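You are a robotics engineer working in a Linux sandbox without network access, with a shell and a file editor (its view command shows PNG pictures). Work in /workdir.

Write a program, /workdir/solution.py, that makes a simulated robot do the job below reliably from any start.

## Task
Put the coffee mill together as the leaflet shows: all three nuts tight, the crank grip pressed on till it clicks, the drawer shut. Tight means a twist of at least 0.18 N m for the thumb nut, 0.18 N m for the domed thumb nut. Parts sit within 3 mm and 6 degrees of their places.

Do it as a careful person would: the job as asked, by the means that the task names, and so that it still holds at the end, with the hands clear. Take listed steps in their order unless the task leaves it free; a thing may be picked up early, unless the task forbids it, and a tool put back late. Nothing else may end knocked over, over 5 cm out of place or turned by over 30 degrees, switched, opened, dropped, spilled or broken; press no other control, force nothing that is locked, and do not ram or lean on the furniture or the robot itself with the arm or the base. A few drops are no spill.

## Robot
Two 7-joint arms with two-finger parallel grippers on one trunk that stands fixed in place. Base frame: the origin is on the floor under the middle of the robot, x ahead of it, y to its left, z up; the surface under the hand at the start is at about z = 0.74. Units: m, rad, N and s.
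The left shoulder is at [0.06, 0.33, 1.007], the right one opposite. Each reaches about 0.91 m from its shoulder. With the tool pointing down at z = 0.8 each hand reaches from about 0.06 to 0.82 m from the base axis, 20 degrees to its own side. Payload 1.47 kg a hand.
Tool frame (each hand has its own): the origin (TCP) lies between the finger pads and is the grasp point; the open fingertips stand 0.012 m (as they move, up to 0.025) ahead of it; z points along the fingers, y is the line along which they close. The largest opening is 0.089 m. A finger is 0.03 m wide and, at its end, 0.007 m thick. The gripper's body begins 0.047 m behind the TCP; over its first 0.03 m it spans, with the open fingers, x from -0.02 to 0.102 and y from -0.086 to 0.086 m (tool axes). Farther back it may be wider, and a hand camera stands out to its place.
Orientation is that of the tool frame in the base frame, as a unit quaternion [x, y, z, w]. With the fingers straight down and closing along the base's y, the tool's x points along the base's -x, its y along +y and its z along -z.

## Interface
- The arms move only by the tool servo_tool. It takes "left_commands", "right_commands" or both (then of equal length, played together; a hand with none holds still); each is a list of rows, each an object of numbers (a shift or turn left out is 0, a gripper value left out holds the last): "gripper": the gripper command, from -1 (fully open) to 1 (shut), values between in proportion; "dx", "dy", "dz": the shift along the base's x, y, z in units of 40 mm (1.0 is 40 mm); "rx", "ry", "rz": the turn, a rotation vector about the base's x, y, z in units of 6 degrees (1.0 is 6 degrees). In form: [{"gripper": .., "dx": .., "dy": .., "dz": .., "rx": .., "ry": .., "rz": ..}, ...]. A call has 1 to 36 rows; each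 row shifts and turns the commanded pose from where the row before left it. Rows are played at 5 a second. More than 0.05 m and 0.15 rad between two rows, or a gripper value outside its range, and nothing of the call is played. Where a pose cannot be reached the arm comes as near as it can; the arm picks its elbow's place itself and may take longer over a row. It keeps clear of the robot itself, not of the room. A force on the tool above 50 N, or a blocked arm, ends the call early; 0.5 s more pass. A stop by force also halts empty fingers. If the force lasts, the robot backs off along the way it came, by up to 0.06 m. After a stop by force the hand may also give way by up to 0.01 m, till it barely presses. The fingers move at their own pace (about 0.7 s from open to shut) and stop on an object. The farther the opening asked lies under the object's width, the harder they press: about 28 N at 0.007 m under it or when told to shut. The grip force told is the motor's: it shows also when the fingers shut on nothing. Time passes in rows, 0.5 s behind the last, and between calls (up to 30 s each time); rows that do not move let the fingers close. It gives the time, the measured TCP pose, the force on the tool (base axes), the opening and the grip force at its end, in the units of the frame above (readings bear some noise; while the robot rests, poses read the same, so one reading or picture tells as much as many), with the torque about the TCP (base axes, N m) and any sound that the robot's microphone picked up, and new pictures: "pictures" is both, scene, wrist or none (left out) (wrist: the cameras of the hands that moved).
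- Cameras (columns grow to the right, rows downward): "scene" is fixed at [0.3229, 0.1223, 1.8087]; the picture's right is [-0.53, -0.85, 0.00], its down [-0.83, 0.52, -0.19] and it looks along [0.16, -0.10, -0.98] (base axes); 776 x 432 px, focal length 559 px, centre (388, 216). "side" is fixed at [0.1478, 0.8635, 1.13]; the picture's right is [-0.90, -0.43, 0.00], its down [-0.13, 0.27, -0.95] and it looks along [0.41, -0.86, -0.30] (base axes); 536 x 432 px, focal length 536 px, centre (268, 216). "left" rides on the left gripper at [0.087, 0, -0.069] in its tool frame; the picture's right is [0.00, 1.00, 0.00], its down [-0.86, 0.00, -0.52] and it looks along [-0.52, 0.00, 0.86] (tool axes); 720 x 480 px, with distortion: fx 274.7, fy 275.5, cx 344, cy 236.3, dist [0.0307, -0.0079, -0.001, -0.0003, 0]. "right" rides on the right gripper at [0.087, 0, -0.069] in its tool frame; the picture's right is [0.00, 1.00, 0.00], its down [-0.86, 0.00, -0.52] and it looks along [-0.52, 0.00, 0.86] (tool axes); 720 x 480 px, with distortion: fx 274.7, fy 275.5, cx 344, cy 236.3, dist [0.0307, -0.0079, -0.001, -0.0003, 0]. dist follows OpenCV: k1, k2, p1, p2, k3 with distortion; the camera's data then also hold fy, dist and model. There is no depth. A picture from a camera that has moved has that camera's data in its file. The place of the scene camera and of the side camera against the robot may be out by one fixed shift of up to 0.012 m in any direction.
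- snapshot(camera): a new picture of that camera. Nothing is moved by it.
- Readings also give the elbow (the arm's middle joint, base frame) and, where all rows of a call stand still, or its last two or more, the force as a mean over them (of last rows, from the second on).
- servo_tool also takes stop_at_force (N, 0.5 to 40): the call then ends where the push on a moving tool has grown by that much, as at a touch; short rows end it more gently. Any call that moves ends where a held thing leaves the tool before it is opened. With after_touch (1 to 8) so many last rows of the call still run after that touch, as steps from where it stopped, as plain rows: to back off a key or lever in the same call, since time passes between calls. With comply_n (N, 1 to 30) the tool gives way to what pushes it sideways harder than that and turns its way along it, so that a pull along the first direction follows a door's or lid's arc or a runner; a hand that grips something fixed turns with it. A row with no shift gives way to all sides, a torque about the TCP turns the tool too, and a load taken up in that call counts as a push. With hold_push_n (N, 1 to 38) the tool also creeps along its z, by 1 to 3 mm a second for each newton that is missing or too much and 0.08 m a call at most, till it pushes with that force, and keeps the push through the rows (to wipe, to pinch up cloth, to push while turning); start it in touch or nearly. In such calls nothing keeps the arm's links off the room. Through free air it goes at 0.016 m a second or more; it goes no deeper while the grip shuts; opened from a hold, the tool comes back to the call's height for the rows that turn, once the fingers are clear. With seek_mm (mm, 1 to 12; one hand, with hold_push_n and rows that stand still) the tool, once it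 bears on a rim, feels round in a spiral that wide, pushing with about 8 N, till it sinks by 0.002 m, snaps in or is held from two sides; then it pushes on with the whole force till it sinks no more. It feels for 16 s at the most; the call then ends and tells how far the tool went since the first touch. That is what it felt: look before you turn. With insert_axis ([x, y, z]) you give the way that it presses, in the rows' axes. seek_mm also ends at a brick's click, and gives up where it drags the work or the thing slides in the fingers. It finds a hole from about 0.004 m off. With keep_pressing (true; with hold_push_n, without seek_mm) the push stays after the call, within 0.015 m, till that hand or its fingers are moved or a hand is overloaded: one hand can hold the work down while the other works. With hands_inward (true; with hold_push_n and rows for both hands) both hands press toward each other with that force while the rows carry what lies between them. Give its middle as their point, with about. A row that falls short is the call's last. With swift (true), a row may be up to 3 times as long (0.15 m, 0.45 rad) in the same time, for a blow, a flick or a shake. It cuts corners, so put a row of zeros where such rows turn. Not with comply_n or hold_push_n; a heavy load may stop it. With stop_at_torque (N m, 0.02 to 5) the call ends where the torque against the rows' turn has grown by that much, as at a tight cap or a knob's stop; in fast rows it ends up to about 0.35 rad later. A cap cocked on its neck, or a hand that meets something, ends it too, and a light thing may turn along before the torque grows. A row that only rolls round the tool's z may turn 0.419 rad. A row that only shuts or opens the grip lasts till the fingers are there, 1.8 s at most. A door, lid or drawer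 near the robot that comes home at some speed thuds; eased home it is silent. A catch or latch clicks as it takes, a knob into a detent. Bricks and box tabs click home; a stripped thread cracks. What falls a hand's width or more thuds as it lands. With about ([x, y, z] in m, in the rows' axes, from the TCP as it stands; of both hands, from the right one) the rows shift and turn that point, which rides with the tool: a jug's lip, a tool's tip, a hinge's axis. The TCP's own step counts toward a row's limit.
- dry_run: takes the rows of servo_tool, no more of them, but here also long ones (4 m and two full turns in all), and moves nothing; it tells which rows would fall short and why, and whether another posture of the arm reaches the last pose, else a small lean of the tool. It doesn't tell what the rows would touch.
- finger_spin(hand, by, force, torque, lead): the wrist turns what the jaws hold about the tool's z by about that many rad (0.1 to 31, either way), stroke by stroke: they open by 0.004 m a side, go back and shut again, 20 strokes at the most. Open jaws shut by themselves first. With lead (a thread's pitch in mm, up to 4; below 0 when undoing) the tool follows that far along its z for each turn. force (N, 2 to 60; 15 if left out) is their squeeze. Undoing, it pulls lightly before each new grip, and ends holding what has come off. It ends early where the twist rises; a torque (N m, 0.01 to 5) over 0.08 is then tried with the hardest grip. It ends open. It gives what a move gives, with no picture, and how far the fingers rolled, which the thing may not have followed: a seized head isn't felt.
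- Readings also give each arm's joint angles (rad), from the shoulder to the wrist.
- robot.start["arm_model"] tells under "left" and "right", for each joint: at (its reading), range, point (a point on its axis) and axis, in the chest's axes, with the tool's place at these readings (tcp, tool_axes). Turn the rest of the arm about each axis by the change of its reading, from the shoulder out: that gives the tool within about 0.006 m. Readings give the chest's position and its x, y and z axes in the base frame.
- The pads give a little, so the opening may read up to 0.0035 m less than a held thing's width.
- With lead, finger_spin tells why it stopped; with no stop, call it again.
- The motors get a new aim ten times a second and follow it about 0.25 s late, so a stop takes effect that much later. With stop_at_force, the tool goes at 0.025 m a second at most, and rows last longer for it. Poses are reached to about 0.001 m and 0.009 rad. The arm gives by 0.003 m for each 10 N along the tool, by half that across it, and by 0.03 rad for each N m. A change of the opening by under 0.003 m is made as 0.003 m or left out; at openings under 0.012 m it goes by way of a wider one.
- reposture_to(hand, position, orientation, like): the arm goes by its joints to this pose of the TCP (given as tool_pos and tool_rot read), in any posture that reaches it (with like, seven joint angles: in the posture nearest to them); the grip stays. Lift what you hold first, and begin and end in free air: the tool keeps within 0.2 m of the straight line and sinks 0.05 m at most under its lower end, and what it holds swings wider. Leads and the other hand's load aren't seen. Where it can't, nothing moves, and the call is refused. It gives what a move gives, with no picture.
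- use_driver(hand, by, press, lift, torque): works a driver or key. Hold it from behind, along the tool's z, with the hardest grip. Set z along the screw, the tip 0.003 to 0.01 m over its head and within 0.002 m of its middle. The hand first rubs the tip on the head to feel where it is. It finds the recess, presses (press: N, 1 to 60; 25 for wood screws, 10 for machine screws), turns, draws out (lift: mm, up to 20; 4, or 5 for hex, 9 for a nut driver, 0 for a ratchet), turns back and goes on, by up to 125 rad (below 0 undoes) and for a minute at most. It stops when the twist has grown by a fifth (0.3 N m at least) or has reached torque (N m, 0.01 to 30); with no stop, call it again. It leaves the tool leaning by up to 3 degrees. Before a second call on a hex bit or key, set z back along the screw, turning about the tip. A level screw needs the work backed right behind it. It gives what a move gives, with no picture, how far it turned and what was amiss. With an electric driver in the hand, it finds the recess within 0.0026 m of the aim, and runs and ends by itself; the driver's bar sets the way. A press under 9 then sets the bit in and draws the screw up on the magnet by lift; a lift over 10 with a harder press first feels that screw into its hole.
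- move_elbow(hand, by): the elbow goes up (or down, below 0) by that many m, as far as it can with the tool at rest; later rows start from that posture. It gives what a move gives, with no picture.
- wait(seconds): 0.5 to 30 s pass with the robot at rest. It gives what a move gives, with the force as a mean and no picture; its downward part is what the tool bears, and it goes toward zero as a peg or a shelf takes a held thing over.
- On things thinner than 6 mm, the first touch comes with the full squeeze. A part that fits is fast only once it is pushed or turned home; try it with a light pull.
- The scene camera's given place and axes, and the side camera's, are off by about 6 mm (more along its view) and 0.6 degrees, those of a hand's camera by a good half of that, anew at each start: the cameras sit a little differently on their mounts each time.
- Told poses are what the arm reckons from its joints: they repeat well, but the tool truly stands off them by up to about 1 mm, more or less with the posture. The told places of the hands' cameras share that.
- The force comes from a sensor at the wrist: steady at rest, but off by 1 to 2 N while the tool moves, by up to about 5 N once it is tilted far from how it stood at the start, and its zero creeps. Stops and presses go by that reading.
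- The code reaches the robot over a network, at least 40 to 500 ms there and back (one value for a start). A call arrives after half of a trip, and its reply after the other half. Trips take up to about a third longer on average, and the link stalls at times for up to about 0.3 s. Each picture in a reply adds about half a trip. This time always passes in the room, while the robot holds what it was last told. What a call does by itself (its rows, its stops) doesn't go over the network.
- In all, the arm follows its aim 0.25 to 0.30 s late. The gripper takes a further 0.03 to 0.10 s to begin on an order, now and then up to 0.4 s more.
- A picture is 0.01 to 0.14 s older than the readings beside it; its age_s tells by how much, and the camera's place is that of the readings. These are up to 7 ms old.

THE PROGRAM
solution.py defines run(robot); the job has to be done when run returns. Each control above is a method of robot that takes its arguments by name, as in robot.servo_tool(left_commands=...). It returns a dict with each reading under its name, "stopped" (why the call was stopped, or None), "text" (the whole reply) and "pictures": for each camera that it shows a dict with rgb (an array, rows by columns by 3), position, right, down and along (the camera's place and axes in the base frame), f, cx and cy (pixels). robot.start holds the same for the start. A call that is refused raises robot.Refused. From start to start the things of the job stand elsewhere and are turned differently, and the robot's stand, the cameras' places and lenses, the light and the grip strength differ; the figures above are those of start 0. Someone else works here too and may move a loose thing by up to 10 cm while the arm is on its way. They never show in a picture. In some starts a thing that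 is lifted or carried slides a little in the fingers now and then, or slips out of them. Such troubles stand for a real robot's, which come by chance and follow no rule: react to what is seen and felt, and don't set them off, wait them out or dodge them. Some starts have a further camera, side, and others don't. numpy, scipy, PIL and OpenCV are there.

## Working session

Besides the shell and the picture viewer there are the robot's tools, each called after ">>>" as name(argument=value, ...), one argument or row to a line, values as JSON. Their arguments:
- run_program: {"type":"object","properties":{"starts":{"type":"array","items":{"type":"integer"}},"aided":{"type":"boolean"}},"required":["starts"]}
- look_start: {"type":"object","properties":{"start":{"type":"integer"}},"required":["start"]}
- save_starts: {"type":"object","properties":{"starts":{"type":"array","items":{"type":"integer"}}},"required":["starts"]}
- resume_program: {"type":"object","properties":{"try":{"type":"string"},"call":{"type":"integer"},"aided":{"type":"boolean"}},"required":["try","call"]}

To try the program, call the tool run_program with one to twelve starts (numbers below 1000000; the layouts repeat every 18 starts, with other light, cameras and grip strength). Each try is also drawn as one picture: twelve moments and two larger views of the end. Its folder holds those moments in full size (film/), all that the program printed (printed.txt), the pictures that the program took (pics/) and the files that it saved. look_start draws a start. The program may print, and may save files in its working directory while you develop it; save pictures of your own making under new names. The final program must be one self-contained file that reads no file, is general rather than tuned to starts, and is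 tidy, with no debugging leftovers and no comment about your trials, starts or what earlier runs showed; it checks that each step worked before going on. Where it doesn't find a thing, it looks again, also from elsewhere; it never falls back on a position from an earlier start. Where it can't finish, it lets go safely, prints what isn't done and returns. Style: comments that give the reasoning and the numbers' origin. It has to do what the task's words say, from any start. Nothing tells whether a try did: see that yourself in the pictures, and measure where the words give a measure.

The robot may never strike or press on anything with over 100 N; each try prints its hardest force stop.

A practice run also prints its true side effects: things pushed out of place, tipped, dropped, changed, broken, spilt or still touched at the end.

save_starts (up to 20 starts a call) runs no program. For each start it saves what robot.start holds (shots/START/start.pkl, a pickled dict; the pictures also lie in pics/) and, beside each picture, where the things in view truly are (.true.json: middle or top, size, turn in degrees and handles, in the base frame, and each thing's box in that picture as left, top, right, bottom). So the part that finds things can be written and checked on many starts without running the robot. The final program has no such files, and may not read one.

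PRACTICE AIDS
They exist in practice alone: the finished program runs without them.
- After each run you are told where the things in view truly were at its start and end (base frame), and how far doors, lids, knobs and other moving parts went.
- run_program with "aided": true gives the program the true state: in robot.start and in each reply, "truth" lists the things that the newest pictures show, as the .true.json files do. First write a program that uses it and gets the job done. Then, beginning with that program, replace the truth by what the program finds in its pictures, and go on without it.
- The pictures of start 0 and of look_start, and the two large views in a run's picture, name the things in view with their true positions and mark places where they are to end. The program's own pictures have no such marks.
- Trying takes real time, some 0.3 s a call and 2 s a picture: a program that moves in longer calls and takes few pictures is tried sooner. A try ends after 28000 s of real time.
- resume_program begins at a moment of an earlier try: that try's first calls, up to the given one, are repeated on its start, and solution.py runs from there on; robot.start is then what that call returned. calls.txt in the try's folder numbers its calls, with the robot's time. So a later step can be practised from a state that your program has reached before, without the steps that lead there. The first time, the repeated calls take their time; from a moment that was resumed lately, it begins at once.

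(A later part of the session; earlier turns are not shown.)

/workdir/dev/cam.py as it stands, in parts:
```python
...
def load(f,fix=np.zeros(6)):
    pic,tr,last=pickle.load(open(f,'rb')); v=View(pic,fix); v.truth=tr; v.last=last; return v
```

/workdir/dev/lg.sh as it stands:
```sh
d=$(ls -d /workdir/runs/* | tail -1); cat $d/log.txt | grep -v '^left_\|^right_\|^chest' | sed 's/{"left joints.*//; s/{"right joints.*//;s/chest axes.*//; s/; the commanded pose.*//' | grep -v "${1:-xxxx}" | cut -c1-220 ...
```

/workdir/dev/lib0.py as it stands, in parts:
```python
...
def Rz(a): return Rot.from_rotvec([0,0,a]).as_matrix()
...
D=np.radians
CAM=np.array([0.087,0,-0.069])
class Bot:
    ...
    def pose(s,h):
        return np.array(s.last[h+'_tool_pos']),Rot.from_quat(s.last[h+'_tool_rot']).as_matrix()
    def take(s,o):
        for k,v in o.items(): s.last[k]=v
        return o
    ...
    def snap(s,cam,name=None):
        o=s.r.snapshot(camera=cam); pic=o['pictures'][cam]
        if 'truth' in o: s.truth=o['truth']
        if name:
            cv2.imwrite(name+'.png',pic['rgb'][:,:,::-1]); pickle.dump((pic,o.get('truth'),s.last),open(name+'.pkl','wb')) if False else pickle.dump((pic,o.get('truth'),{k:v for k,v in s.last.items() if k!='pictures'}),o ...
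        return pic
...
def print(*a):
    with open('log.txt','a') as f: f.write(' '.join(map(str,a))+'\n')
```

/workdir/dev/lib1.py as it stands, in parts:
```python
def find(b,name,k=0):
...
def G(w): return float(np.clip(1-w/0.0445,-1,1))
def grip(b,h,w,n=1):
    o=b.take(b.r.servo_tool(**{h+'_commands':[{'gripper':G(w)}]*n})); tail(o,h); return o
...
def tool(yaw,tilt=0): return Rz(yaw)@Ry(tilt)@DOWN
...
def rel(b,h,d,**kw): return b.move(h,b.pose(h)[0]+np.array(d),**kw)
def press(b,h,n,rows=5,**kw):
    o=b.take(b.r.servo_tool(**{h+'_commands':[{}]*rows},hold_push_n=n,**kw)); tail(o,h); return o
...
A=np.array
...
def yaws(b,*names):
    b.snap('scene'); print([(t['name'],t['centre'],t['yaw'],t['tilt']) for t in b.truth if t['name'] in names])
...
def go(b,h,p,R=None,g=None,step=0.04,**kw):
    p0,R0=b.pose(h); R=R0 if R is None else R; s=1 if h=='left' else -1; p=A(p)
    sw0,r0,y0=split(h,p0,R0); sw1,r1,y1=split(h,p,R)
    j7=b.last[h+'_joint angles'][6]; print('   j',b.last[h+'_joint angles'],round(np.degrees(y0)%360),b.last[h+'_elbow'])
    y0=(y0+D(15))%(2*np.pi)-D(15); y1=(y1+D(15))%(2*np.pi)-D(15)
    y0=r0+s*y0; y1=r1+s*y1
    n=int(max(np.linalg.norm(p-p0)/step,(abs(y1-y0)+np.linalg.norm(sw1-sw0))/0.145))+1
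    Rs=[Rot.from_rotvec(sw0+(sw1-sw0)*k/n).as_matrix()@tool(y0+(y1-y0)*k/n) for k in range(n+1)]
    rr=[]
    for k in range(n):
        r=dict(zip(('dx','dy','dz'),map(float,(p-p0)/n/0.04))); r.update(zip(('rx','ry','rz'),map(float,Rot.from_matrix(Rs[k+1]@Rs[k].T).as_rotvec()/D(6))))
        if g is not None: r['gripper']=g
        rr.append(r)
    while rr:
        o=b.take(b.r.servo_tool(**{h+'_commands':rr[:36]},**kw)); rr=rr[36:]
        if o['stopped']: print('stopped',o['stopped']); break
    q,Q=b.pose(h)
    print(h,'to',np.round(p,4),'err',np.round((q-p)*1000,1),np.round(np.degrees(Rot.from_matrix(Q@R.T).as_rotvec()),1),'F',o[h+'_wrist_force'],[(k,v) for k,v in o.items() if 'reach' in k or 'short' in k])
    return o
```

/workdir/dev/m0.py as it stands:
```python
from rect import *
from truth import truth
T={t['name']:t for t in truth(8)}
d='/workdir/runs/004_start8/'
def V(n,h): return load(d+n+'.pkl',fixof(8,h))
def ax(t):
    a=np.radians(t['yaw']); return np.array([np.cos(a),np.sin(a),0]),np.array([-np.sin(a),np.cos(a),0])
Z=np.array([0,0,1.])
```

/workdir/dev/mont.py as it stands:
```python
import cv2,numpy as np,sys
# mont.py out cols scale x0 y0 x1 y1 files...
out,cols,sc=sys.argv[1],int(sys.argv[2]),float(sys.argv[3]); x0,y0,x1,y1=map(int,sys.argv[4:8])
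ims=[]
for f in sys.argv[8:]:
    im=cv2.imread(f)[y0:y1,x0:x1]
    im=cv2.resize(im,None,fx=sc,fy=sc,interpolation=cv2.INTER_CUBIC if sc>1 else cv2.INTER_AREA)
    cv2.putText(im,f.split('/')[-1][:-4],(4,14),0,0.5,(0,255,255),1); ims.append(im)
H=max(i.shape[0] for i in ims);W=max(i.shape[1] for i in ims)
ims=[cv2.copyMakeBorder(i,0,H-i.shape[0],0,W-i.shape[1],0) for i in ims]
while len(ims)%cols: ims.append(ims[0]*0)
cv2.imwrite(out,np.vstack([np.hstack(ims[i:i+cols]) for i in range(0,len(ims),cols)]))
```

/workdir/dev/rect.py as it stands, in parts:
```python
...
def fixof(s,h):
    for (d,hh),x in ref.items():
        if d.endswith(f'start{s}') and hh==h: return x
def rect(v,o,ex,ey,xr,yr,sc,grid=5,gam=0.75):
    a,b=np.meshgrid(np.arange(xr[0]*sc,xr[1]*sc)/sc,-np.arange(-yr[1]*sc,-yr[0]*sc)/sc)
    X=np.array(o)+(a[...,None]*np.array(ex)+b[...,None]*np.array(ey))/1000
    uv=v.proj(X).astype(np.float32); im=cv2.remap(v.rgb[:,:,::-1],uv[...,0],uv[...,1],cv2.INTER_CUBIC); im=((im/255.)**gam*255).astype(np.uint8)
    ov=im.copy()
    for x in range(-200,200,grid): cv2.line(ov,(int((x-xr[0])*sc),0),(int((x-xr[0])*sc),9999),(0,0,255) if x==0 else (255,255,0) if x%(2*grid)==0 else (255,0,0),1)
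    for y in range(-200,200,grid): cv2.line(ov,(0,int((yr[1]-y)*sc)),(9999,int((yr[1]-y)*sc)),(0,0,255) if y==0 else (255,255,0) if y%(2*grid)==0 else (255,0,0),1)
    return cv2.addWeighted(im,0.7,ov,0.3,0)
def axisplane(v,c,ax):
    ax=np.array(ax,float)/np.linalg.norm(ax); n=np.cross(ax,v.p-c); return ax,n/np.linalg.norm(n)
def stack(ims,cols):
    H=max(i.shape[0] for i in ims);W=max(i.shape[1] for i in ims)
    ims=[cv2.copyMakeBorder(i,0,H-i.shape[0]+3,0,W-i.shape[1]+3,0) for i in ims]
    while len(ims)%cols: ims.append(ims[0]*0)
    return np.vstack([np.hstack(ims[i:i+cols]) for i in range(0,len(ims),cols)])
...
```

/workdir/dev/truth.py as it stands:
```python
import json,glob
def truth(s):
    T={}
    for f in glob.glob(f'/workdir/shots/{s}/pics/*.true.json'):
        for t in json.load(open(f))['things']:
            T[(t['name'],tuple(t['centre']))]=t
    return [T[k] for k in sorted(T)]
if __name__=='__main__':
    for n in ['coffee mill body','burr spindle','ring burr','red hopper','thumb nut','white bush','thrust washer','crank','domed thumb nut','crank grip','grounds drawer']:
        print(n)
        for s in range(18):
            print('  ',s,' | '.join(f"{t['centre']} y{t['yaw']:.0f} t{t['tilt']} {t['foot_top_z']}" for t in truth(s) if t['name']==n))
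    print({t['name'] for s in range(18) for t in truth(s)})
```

View /workdir/view/m.png

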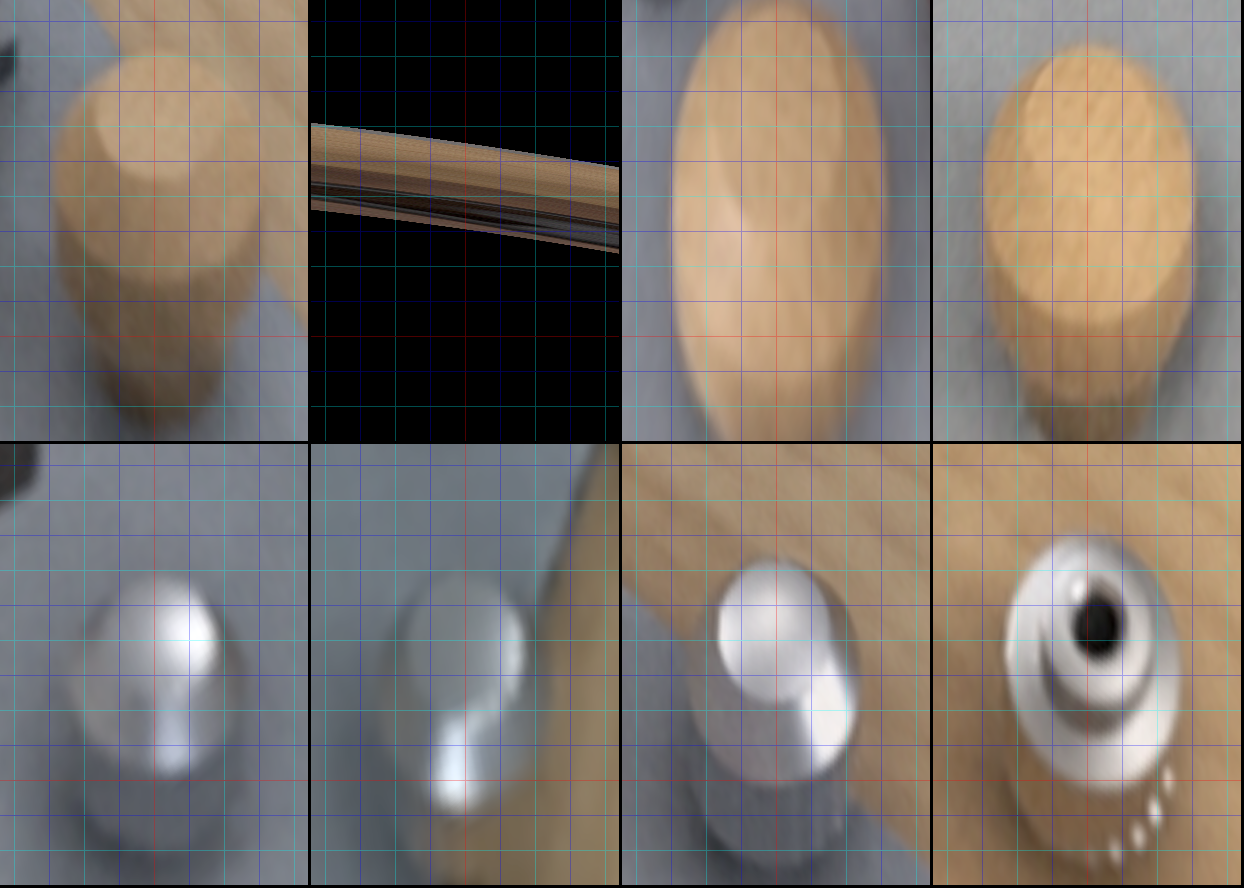

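View /workdir/view/a.png

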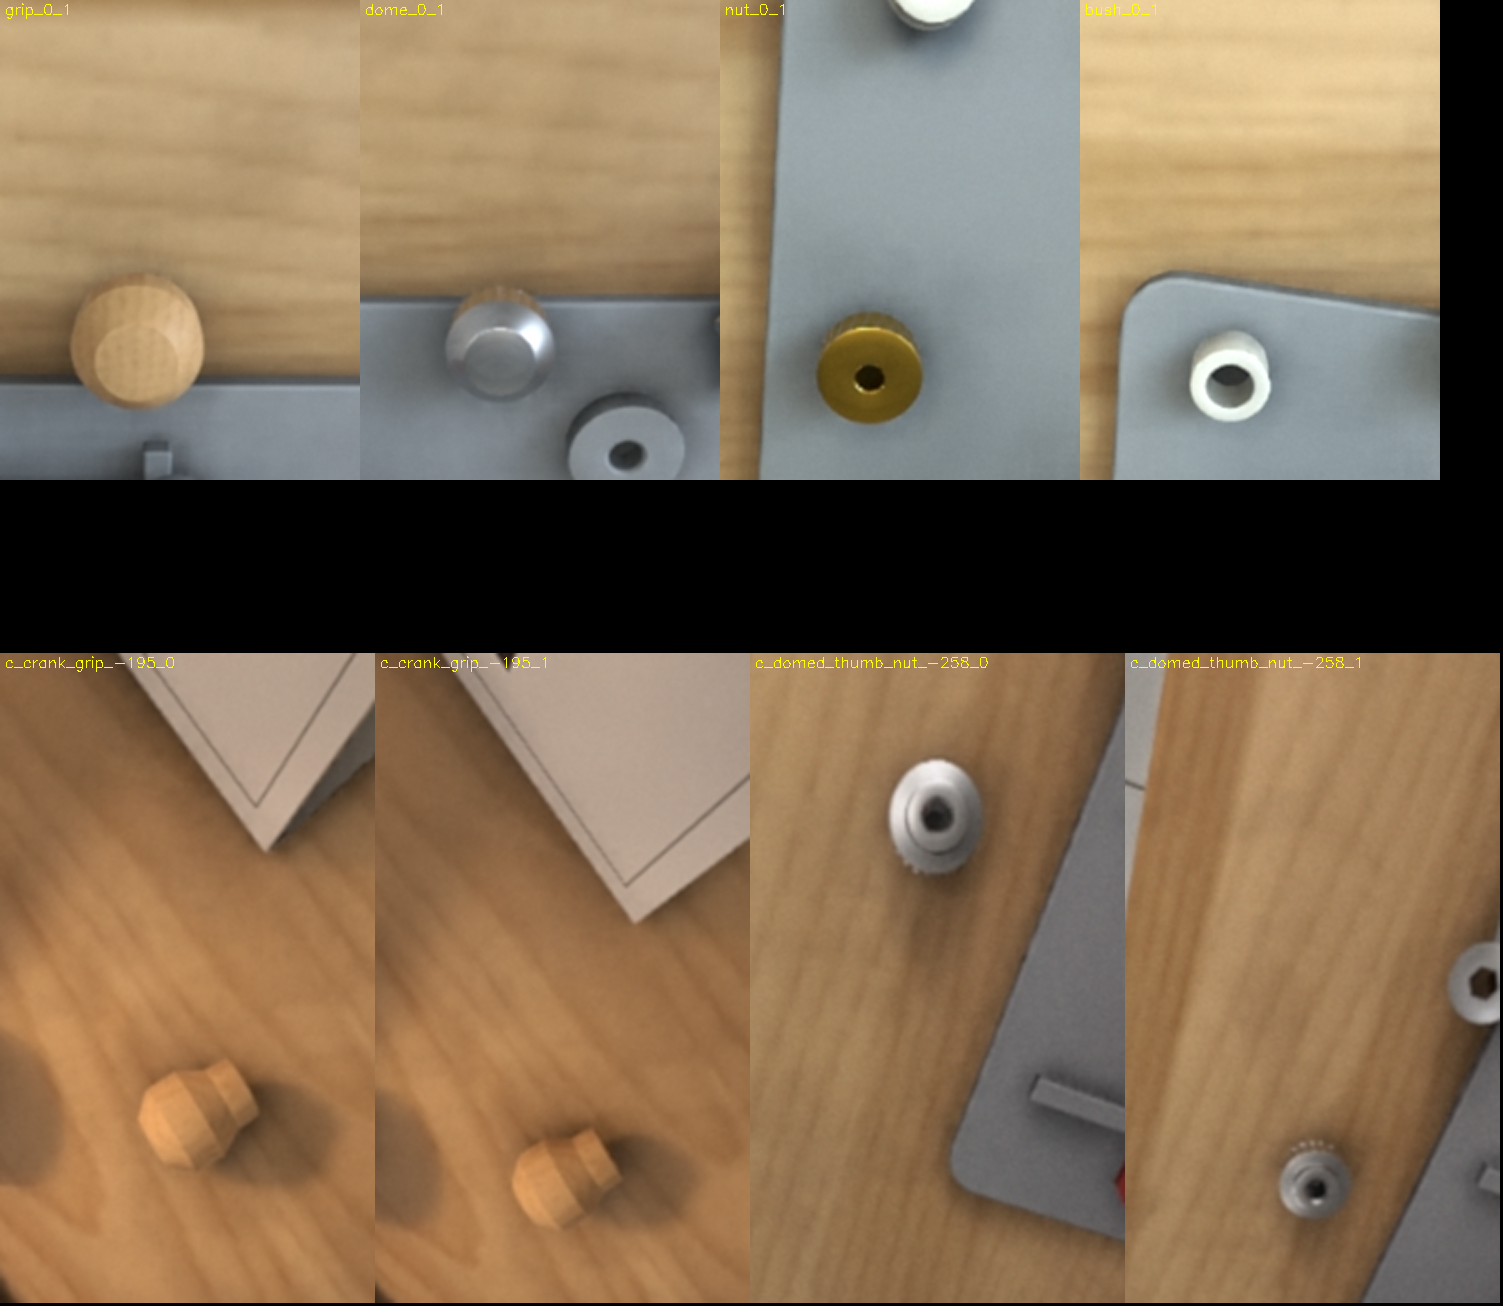

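```bash
cd /workdir/dev; python - <<'E'
s=open('lib1.py').read()
s=s.replace("""    j7=b.last[h+'_joint angles'][6]; print('   j',b.last[h+'_joint angles'],round(np.degrees(y0)%360),b.last[h+'_elbow'])
    y0=(y0+D(15))%(2*np.pi)-D(15); y1=(y1+D(15))%(2*np.pi)-D(15)
""","""    j7=b.last[h+'_joint angles'][6]
    y0=(y0-j7)%(2*np.pi)+j7; y1=y0+(y1-y0+np.pi)%(2*np.pi)-np.pi
    if abs(y1-y0)>D(30): y1%=2*np.pi
""")
open('lib1.py','w').write(s)
E
cat > e2.py <<'E'
def run(robot):
    b=Bot(robot); h='left'
    rel(b,h,[0,0,0.08]); go(b,h,[0.42,0.35,1.02],tool(D(90))); o=b.take(robot.move_elbow(hand=h,by=0.3)); print(o['left_joint angles'],o['left_elbow'])
    h='right'; c,_=find(b,'burr spindle')
    p,R=b.pose(h); c[2]=p[2]; T=Rz(-D(10)); go(b,h,c+T@(p-c),T@R,step=0.005); yaws(b,'crank','domed thumb nut','burr spindle')
    p,R=b.pose(h); go(b,h,p-R[:,2]*0.08); go(b,h,p-R[:,2]*0.08+A([0,0,0.1]))
    s,_=find(b,'crank grip')
    go(b,h,[s[0],s[1],0.95],tool(D(-60)),g=G(0.046)); go(b,h,[s[0],s[1],0.80]); go(b,h,[s[0],s[1],0.785],stop_at_force=4); grip(b,h,0); b.snap(h,'g0')
    go(b,h,[s[0],s[1],1.0]); c,_=find(b,'burr spindle'); s,a=find(b,'crank'); u=A([np.cos(a),np.sin(a),0]); pin=c+0.085*u
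    go(b,h,[pin[0],pin[1],1.0]); go(b,h,[pin[0],pin[1],0.958]); b.snap(h,'g1')
    go(b,h,[pin[0],pin[1],0.925],stop_at_force=4); yaws(b,'crank','crank grip'); b.snap(h,'g2')
    for f in(6,10,15,20,25):
        o=press(b,h,f,rows=10); yaws(b,'crank','crank grip','coffee mill body')
    grip(b,h,0.046); rel(b,h,[0,0,0.1]); yaws(b,'crank','crank grip')
    # side views: camera level with the part
    for k,(yaw,z,d) in enumerate(((-175,0.91,0.2),(-140,0.91,0.17),(-175,0.85,0.2))):
        v=Rz(D(yaw))@A([1.,0,0]); R=tool(D(yaw),D(110)); cam=A([c[0],c[1],z+0.02])+v*d
        go(b,h,A([0.38,0.0,0.95]),tool(D(yaw),D(80))) if k==0 else 0
        R=tool(D(yaw),D(95)); go(b,h,cam-R@CAM+A([0,0,0.04]),R); b.snap(h,f's{k}')
E
cat lib0.py lib1.py e2.py > ../solution.py
```

```text
(no output)
```

>>> resume_program(
  try="018_start3",
  call=353,
  aided=true,
)

```text
start 3: the program ran to its end; ended at 527 s after 43 calls; force stops 0; side effects: none; picture: runs/019_start3/film.png
truly, at the start (base frame, m): coffee mill body middle [0.604, 0.097, 0.791], turned 167.0 degrees; burr spindle middle [0.464, -0.033, 0.808], turned -80.0 degrees; ring burr middle [0.577, -0.044, 0.76], turned 65.0 degrees; red hopper middle [0.541, -0.295, 0.772], turned -96.0 degrees; white bush middle [0.5, 0.443, 0.754], turned 64.0 degrees; thrust washer middle [0.575, -0.168, 0.752], turned -96.0 degrees; crank middle [0.454, -0.279, 0.764], turned -96.0 degrees; grounds drawer middle [0.625, 0.41, 0.772], turned -70.0 degrees; thumb nut middle [0.507, 0.385, 0.756], turned -12.0 degrees; thumb nut middle [0.575, 0.282, 0.756], turned -13.0 degrees; domed thumb nut middle [0.508, -0.16, 0.759], turned -100.0 degrees; crank grip middle [0.446, -0.192, 0.765], turned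 -10.0 degrees; grey drying board middle [0.522, -0.203, 0.748], turned -96.0 degrees
truly, at the end (base frame, m): coffee mill body middle [0.532, 0.12, 0.791], turned 179.0 degrees; burr spindle middle [0.531, 0.12, 0.864], turned -168.0 degrees; ring burr middle [0.532, 0.121, 0.824], turned 64.0 degrees; red hopper middle [0.531, 0.12, 0.85], turned 179.0 degrees; white bush middle [0.531, 0.12, 0.88], turned 64.0 degrees; thrust washer middle [0.531, 0.119, 0.89], turned -98.0 degrees; crank middle [0.523, 0.077, 0.903], turned -100.0 degrees; grounds drawer middle [0.625, 0.41, 0.772], turned -70.0 degrees; thumb nut middle [0.585, 0.172, 0.839], turned -31.0 degrees; thumb nut middle [0.575, 0.282, 0.756], turned -13.0 degrees; domed thumb nut middle [0.531, 0.118, 0.923], turned 162.0 degrees; crank grip middle [0.516, 0.035, 0.914], turned -14.0 degrees; grey drying board middle [0.566, 0.366, 0.744], turned -79.0 degrees; grey drying board middle [0.522, -0.203, 0.748], turned -96.0 degrees; coffee mill leaflet middle [0.842, 0.028, 0.873], turned -97.0 degrees
```

```bash
cd /workdir; sed -i 's/s\/{"left joints.\*\/\/; s\/{"right joints.\*\/\/;/s\/"[a-z]* joints allow[^]]*]\/\/g;/' dev/lg.sh; sh dev/lg.sh;  d=$(ls -d runs/* | tail -1); python dev/mont.py view/m.png 3 0.7 0 0 720 480 $d/g?.png $d/s?.png
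```

```text
left to [0.5327 0.1202 1.0267] err [0.3 0.4 0.3] [0. 0. 0.] F [0.4, -0.3, -0.1] T [0.06, 0.03, -0.01] w 0.036 t 474.0
left to [0.42 0.35 1.02] err [-1.2 -0.2 -0.4] [-0.1 -0.1  0. ] F [-0.2, -0.8, -0.8] []
[-2.985, 0.408, 2.96, 2.281, -0.073, 1.262, -1.56] [-0.0059, 0.3501, 1.2958]
truth burr spindle [0.531, 0.12, 0.864] -164.0 0 [0.804, 0.924]
right to [0.5051 0.0246 0.9012] err [ 0.5 -0.3 -0.1] [-0.1  0.1  0.2] F [0.6, -0.4, 0.5] []
[('burr spindle', [0.532, 0.119, 0.864], -171.0, 0), ('crank', [0.522, 0.078, 0.903], -104.0, 0), ('domed thumb nut', [0.531, 0.119, 0.923], 159.0, 0)]
right to [ 0.486  -0.0504  0.9219] err [-0.8  0.7  0.6] [-0.1 -0.   0.1] F [0.2, -0.1, 0.6] []
right to [ 0.486  -0.0504  1.0219] err [ 0.3  0.1 -0.9] [-0.1  0.1  0. ] F [0.1, -0.2, 0.5] []
truth crank grip [0.446, -0.192, 0.765] -10.0 0 [0.748, 0.782]
right to [ 0.446 -0.192  0.95 ] err [0.5 0.  0.6] [ 0.2  0.1 -0. ] F [0.4, 0.0, 0.0] []
right to [ 0.446 -0.192  0.8  ] err [-0.2  0.6  0.5] [0.1 0.2 0. ] F [-0.2, 0.1, 0.6] []
right to [ 0.446 -0.192  0.785] err [ 0.3  0.3 -0.4] [ 0.  -0.2 -0. ] F [0.2, 0.1, 0.2] []
   > 490.0 None [0.446, -0.1919, 0.7843] F [0.2, -0.3, 0.6] T [0.02, 0.07, -0.01] w 0.0293 28.6 {}
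right to [ 0.446 -0.192  1.   ] err [ 0.  -0.2  1.5] [0. 0. 0.] F [0.4, -0.1, 0.2] []
truth burr spindle [0.532, 0.119, 0.864] -171.0 0 [0.804, 0.924]
truth crank [0.521, 0.078, 0.903] -104.0 0 [0.893, 0.913]
right to [0.5114 0.0365 1.    ] err [ 0.1  0.7 -0.2] [-0.1 -0.1 -0. ] F [0.2, 0.1, 0.4] []
right to [0.5114 0.0365 0.958 ] err [ 0.4 -0.8 -1.1] [ 0.2  0.  -0.1] F [0.0, -0.2, 0.8] []
stopped stopped in row 1 (right hand): the force on the tool changed by as much as was asked
right to [0.5114 0.0365 0.925 ] err [-0.  -0.3  9.9] [-0.2 -0.   0.1] F [0.3, -0.5, 1.4] []
[('crank', [0.521, 0.078, 0.903], -103.0, 2), ('crank grip', [0.511, 0.036, 0.916], -11.0, 0)]
   > 499.6 None [0.5118, 0.0361, 0.9346] F [-0.4, -2.7, 5.3] T [0.02, 0.03, -0.02] w 0.0293 27.8 {}
[('coffee mill body', [0.532, 0.12, 0.791], 179.0, 0), ('crank', [0.522, 0.078, 0.903], -103.0, 2), ('crank grip', [0.512, 0.036, 0.915], -11.0, 0)]
   > 502.2 None [0.5126, 0.0359, 0.9344] F [-1.1, -4.4, 9.4] T [-0.06, 0.03, -0.02] w 0.0293 27.7 {}
[('coffee mill body', [0.532, 0.12, 0.791], 179.0, 0), ('crank', [0.522, 0.077, 0.903], -102.0, 2), ('crank grip', [0.513, 0.036, 0.915], -11.0, 1)]
   > 504.9 None [0.5139, 0.0356, 0.9341] F [-1.6, -6.0, 14.8] T [-0.12, 0.08, -0.02] w 0.0293 27.8 {}
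[('coffee mill body', [0.532, 0.12, 0.791], 179.0, 0), ('crank', [0.522, 0.077, 0.902], -101.0, 2), ('crank grip', [0.514, 0.036, 0.915], -11.0, 1)]
   > 507.6 None [0.5139, 0.0361, 0.9321] F [-1.9, -6.5, 19.6] T [-0.09, 0.09, 0.01] w 0.0288 28.1 {}
[('coffee mill body', [0.532, 0.12, 0.791], 179.0, 0), ('crank', [0.523, 0.077, 0.902], -101.0, 2), ('crank grip', [0.515, 0.035, 0.914], -13.0, 2)]
   > 510.2 None [0.5148, 0.0366, 0.9218] F [-3.1, -7.3, 24.0] T [0.01, 0.01, 0.07] w 0.0284 27.8 {, 'heard': 'snap'}
[('coffee mill body', [0.532, 0.12, 0.791], 179.0, 0), ('crank', [0.524, 0.077, 0.902], -100.0, 2), ('crank grip', [0.516, 0.034, 0.914], -14.0, 2)]
   > 512.3 None [0.5144, 0.0367, 0.9222] F [0.4, -0.1, 0.3] T [0.01, 0.07, -0.01] w 0.0461 0.1 {}
right to [0.5144 0.0367 1.0222] err [ -3.5   0.2 -17.5] [-0.4  0.9  0.1] F [0.5, -0.1, -0.3] T [0.02, 0.06, -0.01] w 0.0461 t 513.5
[('crank', [0.523, 0.077, 0.903], -100.0, 2), ('crank grip', [0.516, 0.035, 0.914], -14.0, 2)]
right to [0.38 0.   0.95] err [-1.2  0.9  0.3] [-0.2  0.3  0.2] F [0.3, 0.1, -0.1] []
right to [0.4088 0.1082 0.8893] err [ 0.1 -0.  -0.1] [ 0.5 -0.3 -0.3] F [0.2, -0.4, 0.3] []
right to [0.4602 0.0588 0.8893] err [ 0.2  0.  -0.3] [-0.3  0.1  0.1] F [0.3, -0.5, 0.2] []
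right to [0.4088 0.1082 0.8293] err [ 0.4 -0.1 -0.1] [-0.3 -0.1 -0.1] F [0.8, -0.5, -0.2] []
396 526.6 s snapshot
```

View /workdir/view/m.png

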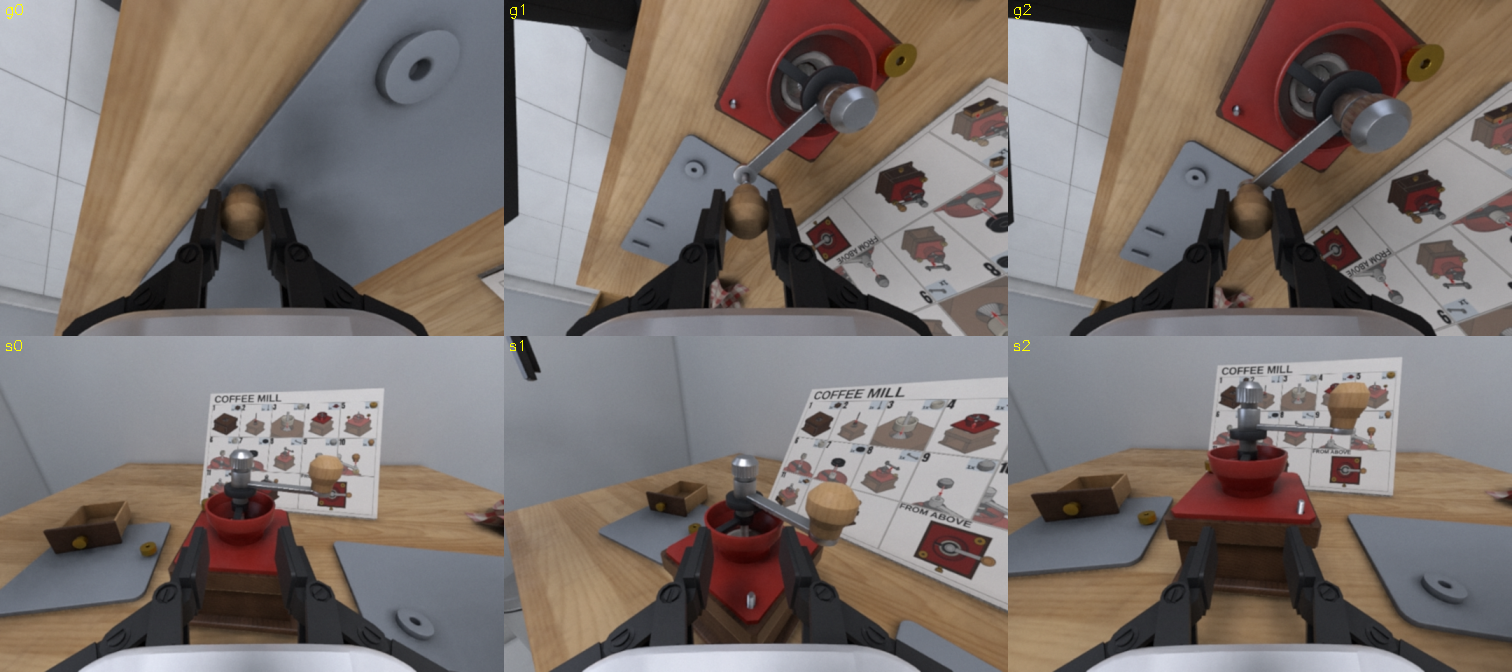

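```bash
cd /workdir/dev
cat > e2.py <<'E'
def run(robot):
    b=Bot(robot); h='right'
    rel(b,h,[-0.02,-0.1,0.15]); go(b,h,[0.42,-0.25,1.0],tool(D(-60)))
    h='left'
    o=b.take(robot.reposture_to(hand=h,position=[0.42,0.35,1.02],orientation=[float(x) for x in Rot.from_matrix(tool(D(90))).as_quat()],like=[0.1,-0.39,-0.1,2.3,0,1.2,-1.57])); print(o['left_joint angles'])
    c,a=find(b,'coffee mill body'); s,da=find(b,'grounds drawer')
    R=tool(D(90),D(75)); go(b,h,[c[0],c[1]+0.2,0.92],R,g=-1); b.snap(h,'s0')
    go(b,h,[c[0],c[1]+0.17,0.82],R); b.snap(h,'s1')
    go(b,h,[c[0],c[1]+0.13,0.80],tool(D(90),D(80))); b.snap(h,'s2')
    go(b,h,[c[0]-0.06,c[1]+0.17,0.92],tool(D(90),D(40)))
    u=A([np.sin(da),-np.cos(da),0]); R=tool(da-D(90),D(55))
    go(b,h,s+u*0.14+A([0,0,0.12]),R); go(b,h,s+u*0.14+A([0,0,0.03]),R); b.snap(h,'s3')
    go(b,h,s+u*0.14+A([0,0,0.12]),R); v=Rz(D(-90))@u; R=tool(da-D(180),D(55))
    go(b,h,s+v*0.14+A([0,0,0.12]),R); go(b,h,s+v*0.12+A([0,0,0.03]),R); b.snap(h,'s4')
    go(b,h,s+v*0.14+A([0,0,0.15]),R); go(b,h,s+A([0,0,0.15]),tool(da-D(180),D(20))); b.snap(h,'s5')
E
cat lib0.py lib1.py e2.py > ../solution.py
```

```text
(no output)
```

>>> resume_program(
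  try="019_start3",
  call=396,
  aided=true,
)

```text
start 3: the program ran to its end; ended at 566 s after 22 calls; force stops 0; side effects: none; picture: runs/020_start3/film.png
truly, at the start (base frame, m): coffee mill body middle [0.604, 0.097, 0.791], turned 167.0 degrees; burr spindle middle [0.464, -0.033, 0.808], turned -80.0 degrees; ring burr middle [0.577, -0.044, 0.76], turned 65.0 degrees; red hopper middle [0.541, -0.295, 0.772], turned -96.0 degrees; white bush middle [0.5, 0.443, 0.754], turned 64.0 degrees; thrust washer middle [0.575, -0.168, 0.752], turned -96.0 degrees; crank middle [0.454, -0.279, 0.764], turned -96.0 degrees; grounds drawer middle [0.625, 0.41, 0.772], turned -70.0 degrees; thumb nut middle [0.507, 0.385, 0.756], turned -12.0 degrees; thumb nut middle [0.575, 0.282, 0.756], turned -13.0 degrees; domed thumb nut middle [0.508, -0.16, 0.759], turned -100.0 degrees; crank grip middle [0.446, -0.192, 0.765], turned -10.0 degrees; grey drying board middle [0.522, -0.203, 0.748], turned -96.0 degrees
truly, at the end (base frame, m): coffee mill body middle [0.532, 0.12, 0.791], turned 179.0 degrees; burr spindle middle [0.531, 0.12, 0.864], turned -168.0 degrees; ring burr middle [0.532, 0.121, 0.824], turned 64.0 degrees; red hopper middle [0.531, 0.12, 0.85], turned 179.0 degrees; thrust washer middle [0.531, 0.119, 0.89], turned -98.0 degrees; crank middle [0.523, 0.077, 0.903], turned -100.0 degrees; grounds drawer middle [0.625, 0.41, 0.772], turned -70.0 degrees; thumb nut middle [0.585, 0.172, 0.839], turned -31.0 degrees; thumb nut middle [0.575, 0.282, 0.756], turned -13.0 degrees; domed thumb nut middle [0.531, 0.118, 0.923], turned 162.0 degrees; crank grip middle [0.516, 0.035, 0.914], turned -14.0 degrees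; grey drying board middle [0.566, 0.366, 0.744], turned -79.0 degrees; grey drying board middle [0.522, -0.203, 0.748], turned -96.0 degrees; red napkin middle [0.708, -0.471, 0.761], its own corners [[0.713, -0.452, 0.741], [0.804, -0.495, 0.742], [0.772, -0.39, 0.741], [0.607, -0.434, 0.741]], 33% lying open; coffee mill leaflet middle [0.842, 0.028, 0.873], turned -97.0 degrees
```

```bash
cd /workdir; sh dev/lg.sh | cut -c1-150;  d=$(ls -d runs/* | tail -1); python dev/mont.py view/m.png 3 0.7 0 0 720 480 $d/s?.png
```

```text
right to [0.3891 0.008  0.9792] err [ 0.5 -0.8 -0.6] [0. 0. 0.] F [0.4, -0.4, 0.0] T [-0.02, -0.01, 0.04] w 0.0461 t 528.4
right to [ 0.42 -0.25  1.  ] err [ 0.   0.7 -0.3] [ 0.2 -0.1 -0.1] F [0.0, 0.0, 0.4] []
[0.082, -0.398, -0.119, 2.276, -0.047, 1.265, -1.583]
truth coffee mill body [0.532, 0.12, 0.791] 179.0 0 [0.74, 0.842]
truth grounds drawer [0.625, 0.41, 0.772] -70.0 0 [0.748, 0.796]
left to [0.532 0.32  0.92 ] err [ 0.2 -1.  -0.5] [ 0.1 -0.2 -0. ] F [-0.2, -0.3, -0.2] []
left to [0.532 0.29  0.82 ] err [0.  1.1 0.3] [-0.   0.   0.2] F [-0.2, -0.1, 0.0] []
left to [0.532 0.25  0.8  ] err [0.  0.6 0.4] [-0.  -0.1 -0.1] F [0.1, -0.4, -0.2] []
left to [0.472 0.29  0.92 ] err [ 0.2 -0.3  0.1] [-0.   0.2  0.5] F [-0.4, -0.1, -0.3] []
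left to [0.4934 0.3621 0.892 ] err [-1.2 -1.4  1. ] [-0.  -0.  -0.3] F [-0.7, -0.2, 0.1] []
left to [0.4934 0.3621 0.802 ] err [-0.  -0.1 -1.4] [ 0.   0.  -0.4] F [-0.2, -0.3, -0.2] []
left to [0.4934 0.3621 0.892 ] err [-0.5  0.4  0.5] [0.1 0.1 0.2] F [-0.3, -0.1, -0.2] []
left to [0.5771 0.5416 0.892 ] err [ 0.7 -0.4  0.3] [0.2 0.4 0.1] F [-0.2, 0.1, -0.3] []
left to [0.584  0.5228 0.802 ] err [ 0.2 -0.2  0.4] [-0.2  0.1  0.1] F [-0.5, 0.2, 0.0] []
left to [0.5771 0.5416 0.922 ] err [-0.1  0.6  1. ] [ 0.1 -0.4 -0.1] F [0.2, -0.5, 0.3] []
left to [0.625 0.41  0.922] err [-1.   0.3 -1.2] [-0.  -0.1  0.3] F [-0.2, 0.3, -0.1] []
418 565.8 s snapshot
```

View /workdir/view/m.png

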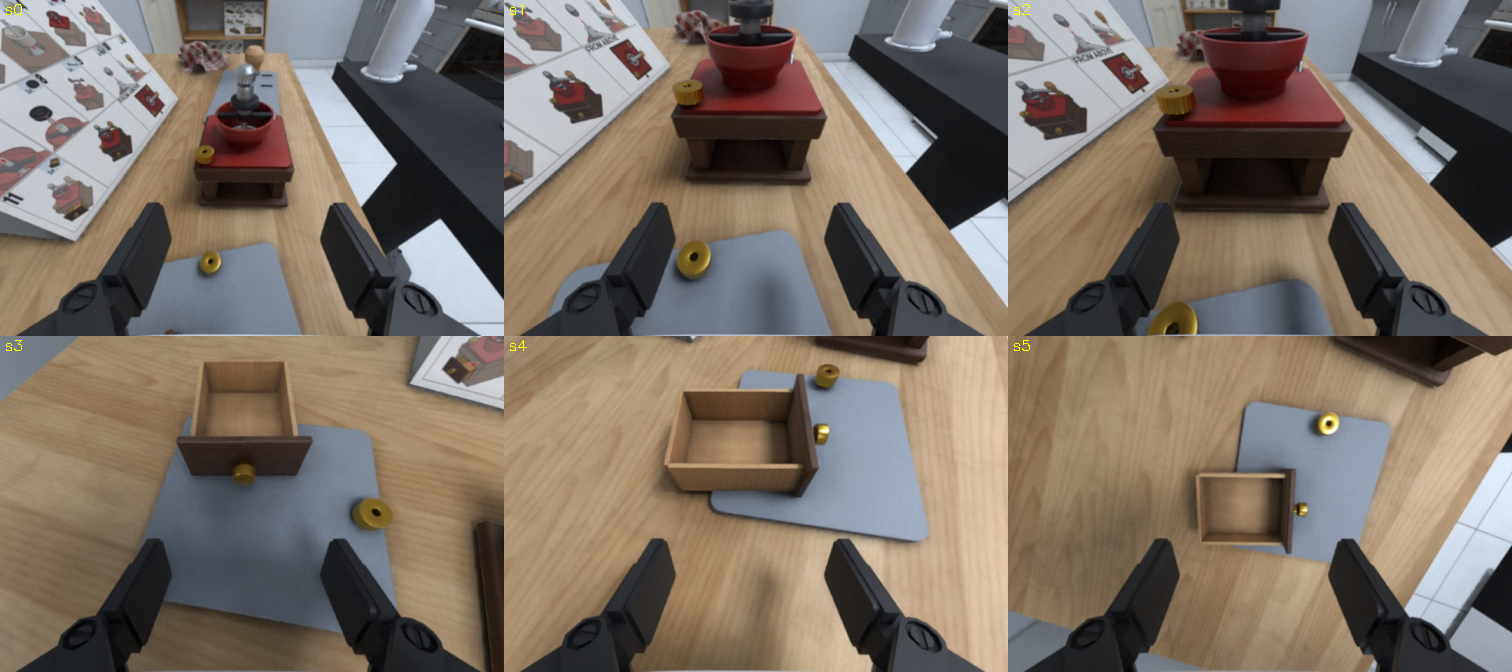

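```bash
cd /workdir/dev; cat > m1.py <<'E'
from m0 import *
def W(r,n,h): return load(f'/workdir/runs/{r}_start3/{n}.pkl',fixof(3,h))
ims=[]
c=np.array([0.532,0.120,0.74]); ex,ey=ax({'yaw':179})
ims.append(rect(W('020','s2','left'),c-ey*0.069,ex,Z,(-80,80),(-8,115),4.5,gam=0.5))
ims.append(rect(W('020','s2','left'),c-ey*0.062,ex,Z,(-80,80),(-8,115),4.5,gam=0.5))
c=np.array([0.625,0.41,0.748]); ex,ey=ax({'yaw':-70})
ims.append(rect(W('020','s5','left'),c+Z*0.044,ey,-ex,(-80,80),(-60,60),4.5))
ims.append(rect(W('020','s4','left'),c-ex*0.041,-ey,Z,(-80,80),(-10,60),4.5))
ims.append(rect(W('020','s3','left'),c-ey*0.049,ex,Z,(-80,80),(-10,60),4.5,gam=0.5))
ims.append(rect(W('020','s4','left'),c,-ey,Z,(0,80),(0,45),8))
cv2.imwrite('/workdir/view/m.png',stack(ims,2))
ims=[]
c=np.array([0.5315,0.1195,0.826])
for r,n,h in(('019','s2','right'),('020','s2','left')):
    v=W(r,n,h); e,nn=axisplane(v,c,Z); ims.append(rect(v,c,nn,e,(-45,45),(0,115),5,gam=0.6))
c=np.array([0.516,0.035,0.897]);v=W('019','s1','right'); e,nn=axisplane(v,c,Z); ims.append(rect(v,c,nn,e,(-22,22),(-10,45),10))
cv2.imwrite('/workdir/view/a.png',stack(ims,3))
E
python m1.py
```

```text
(no output)
```

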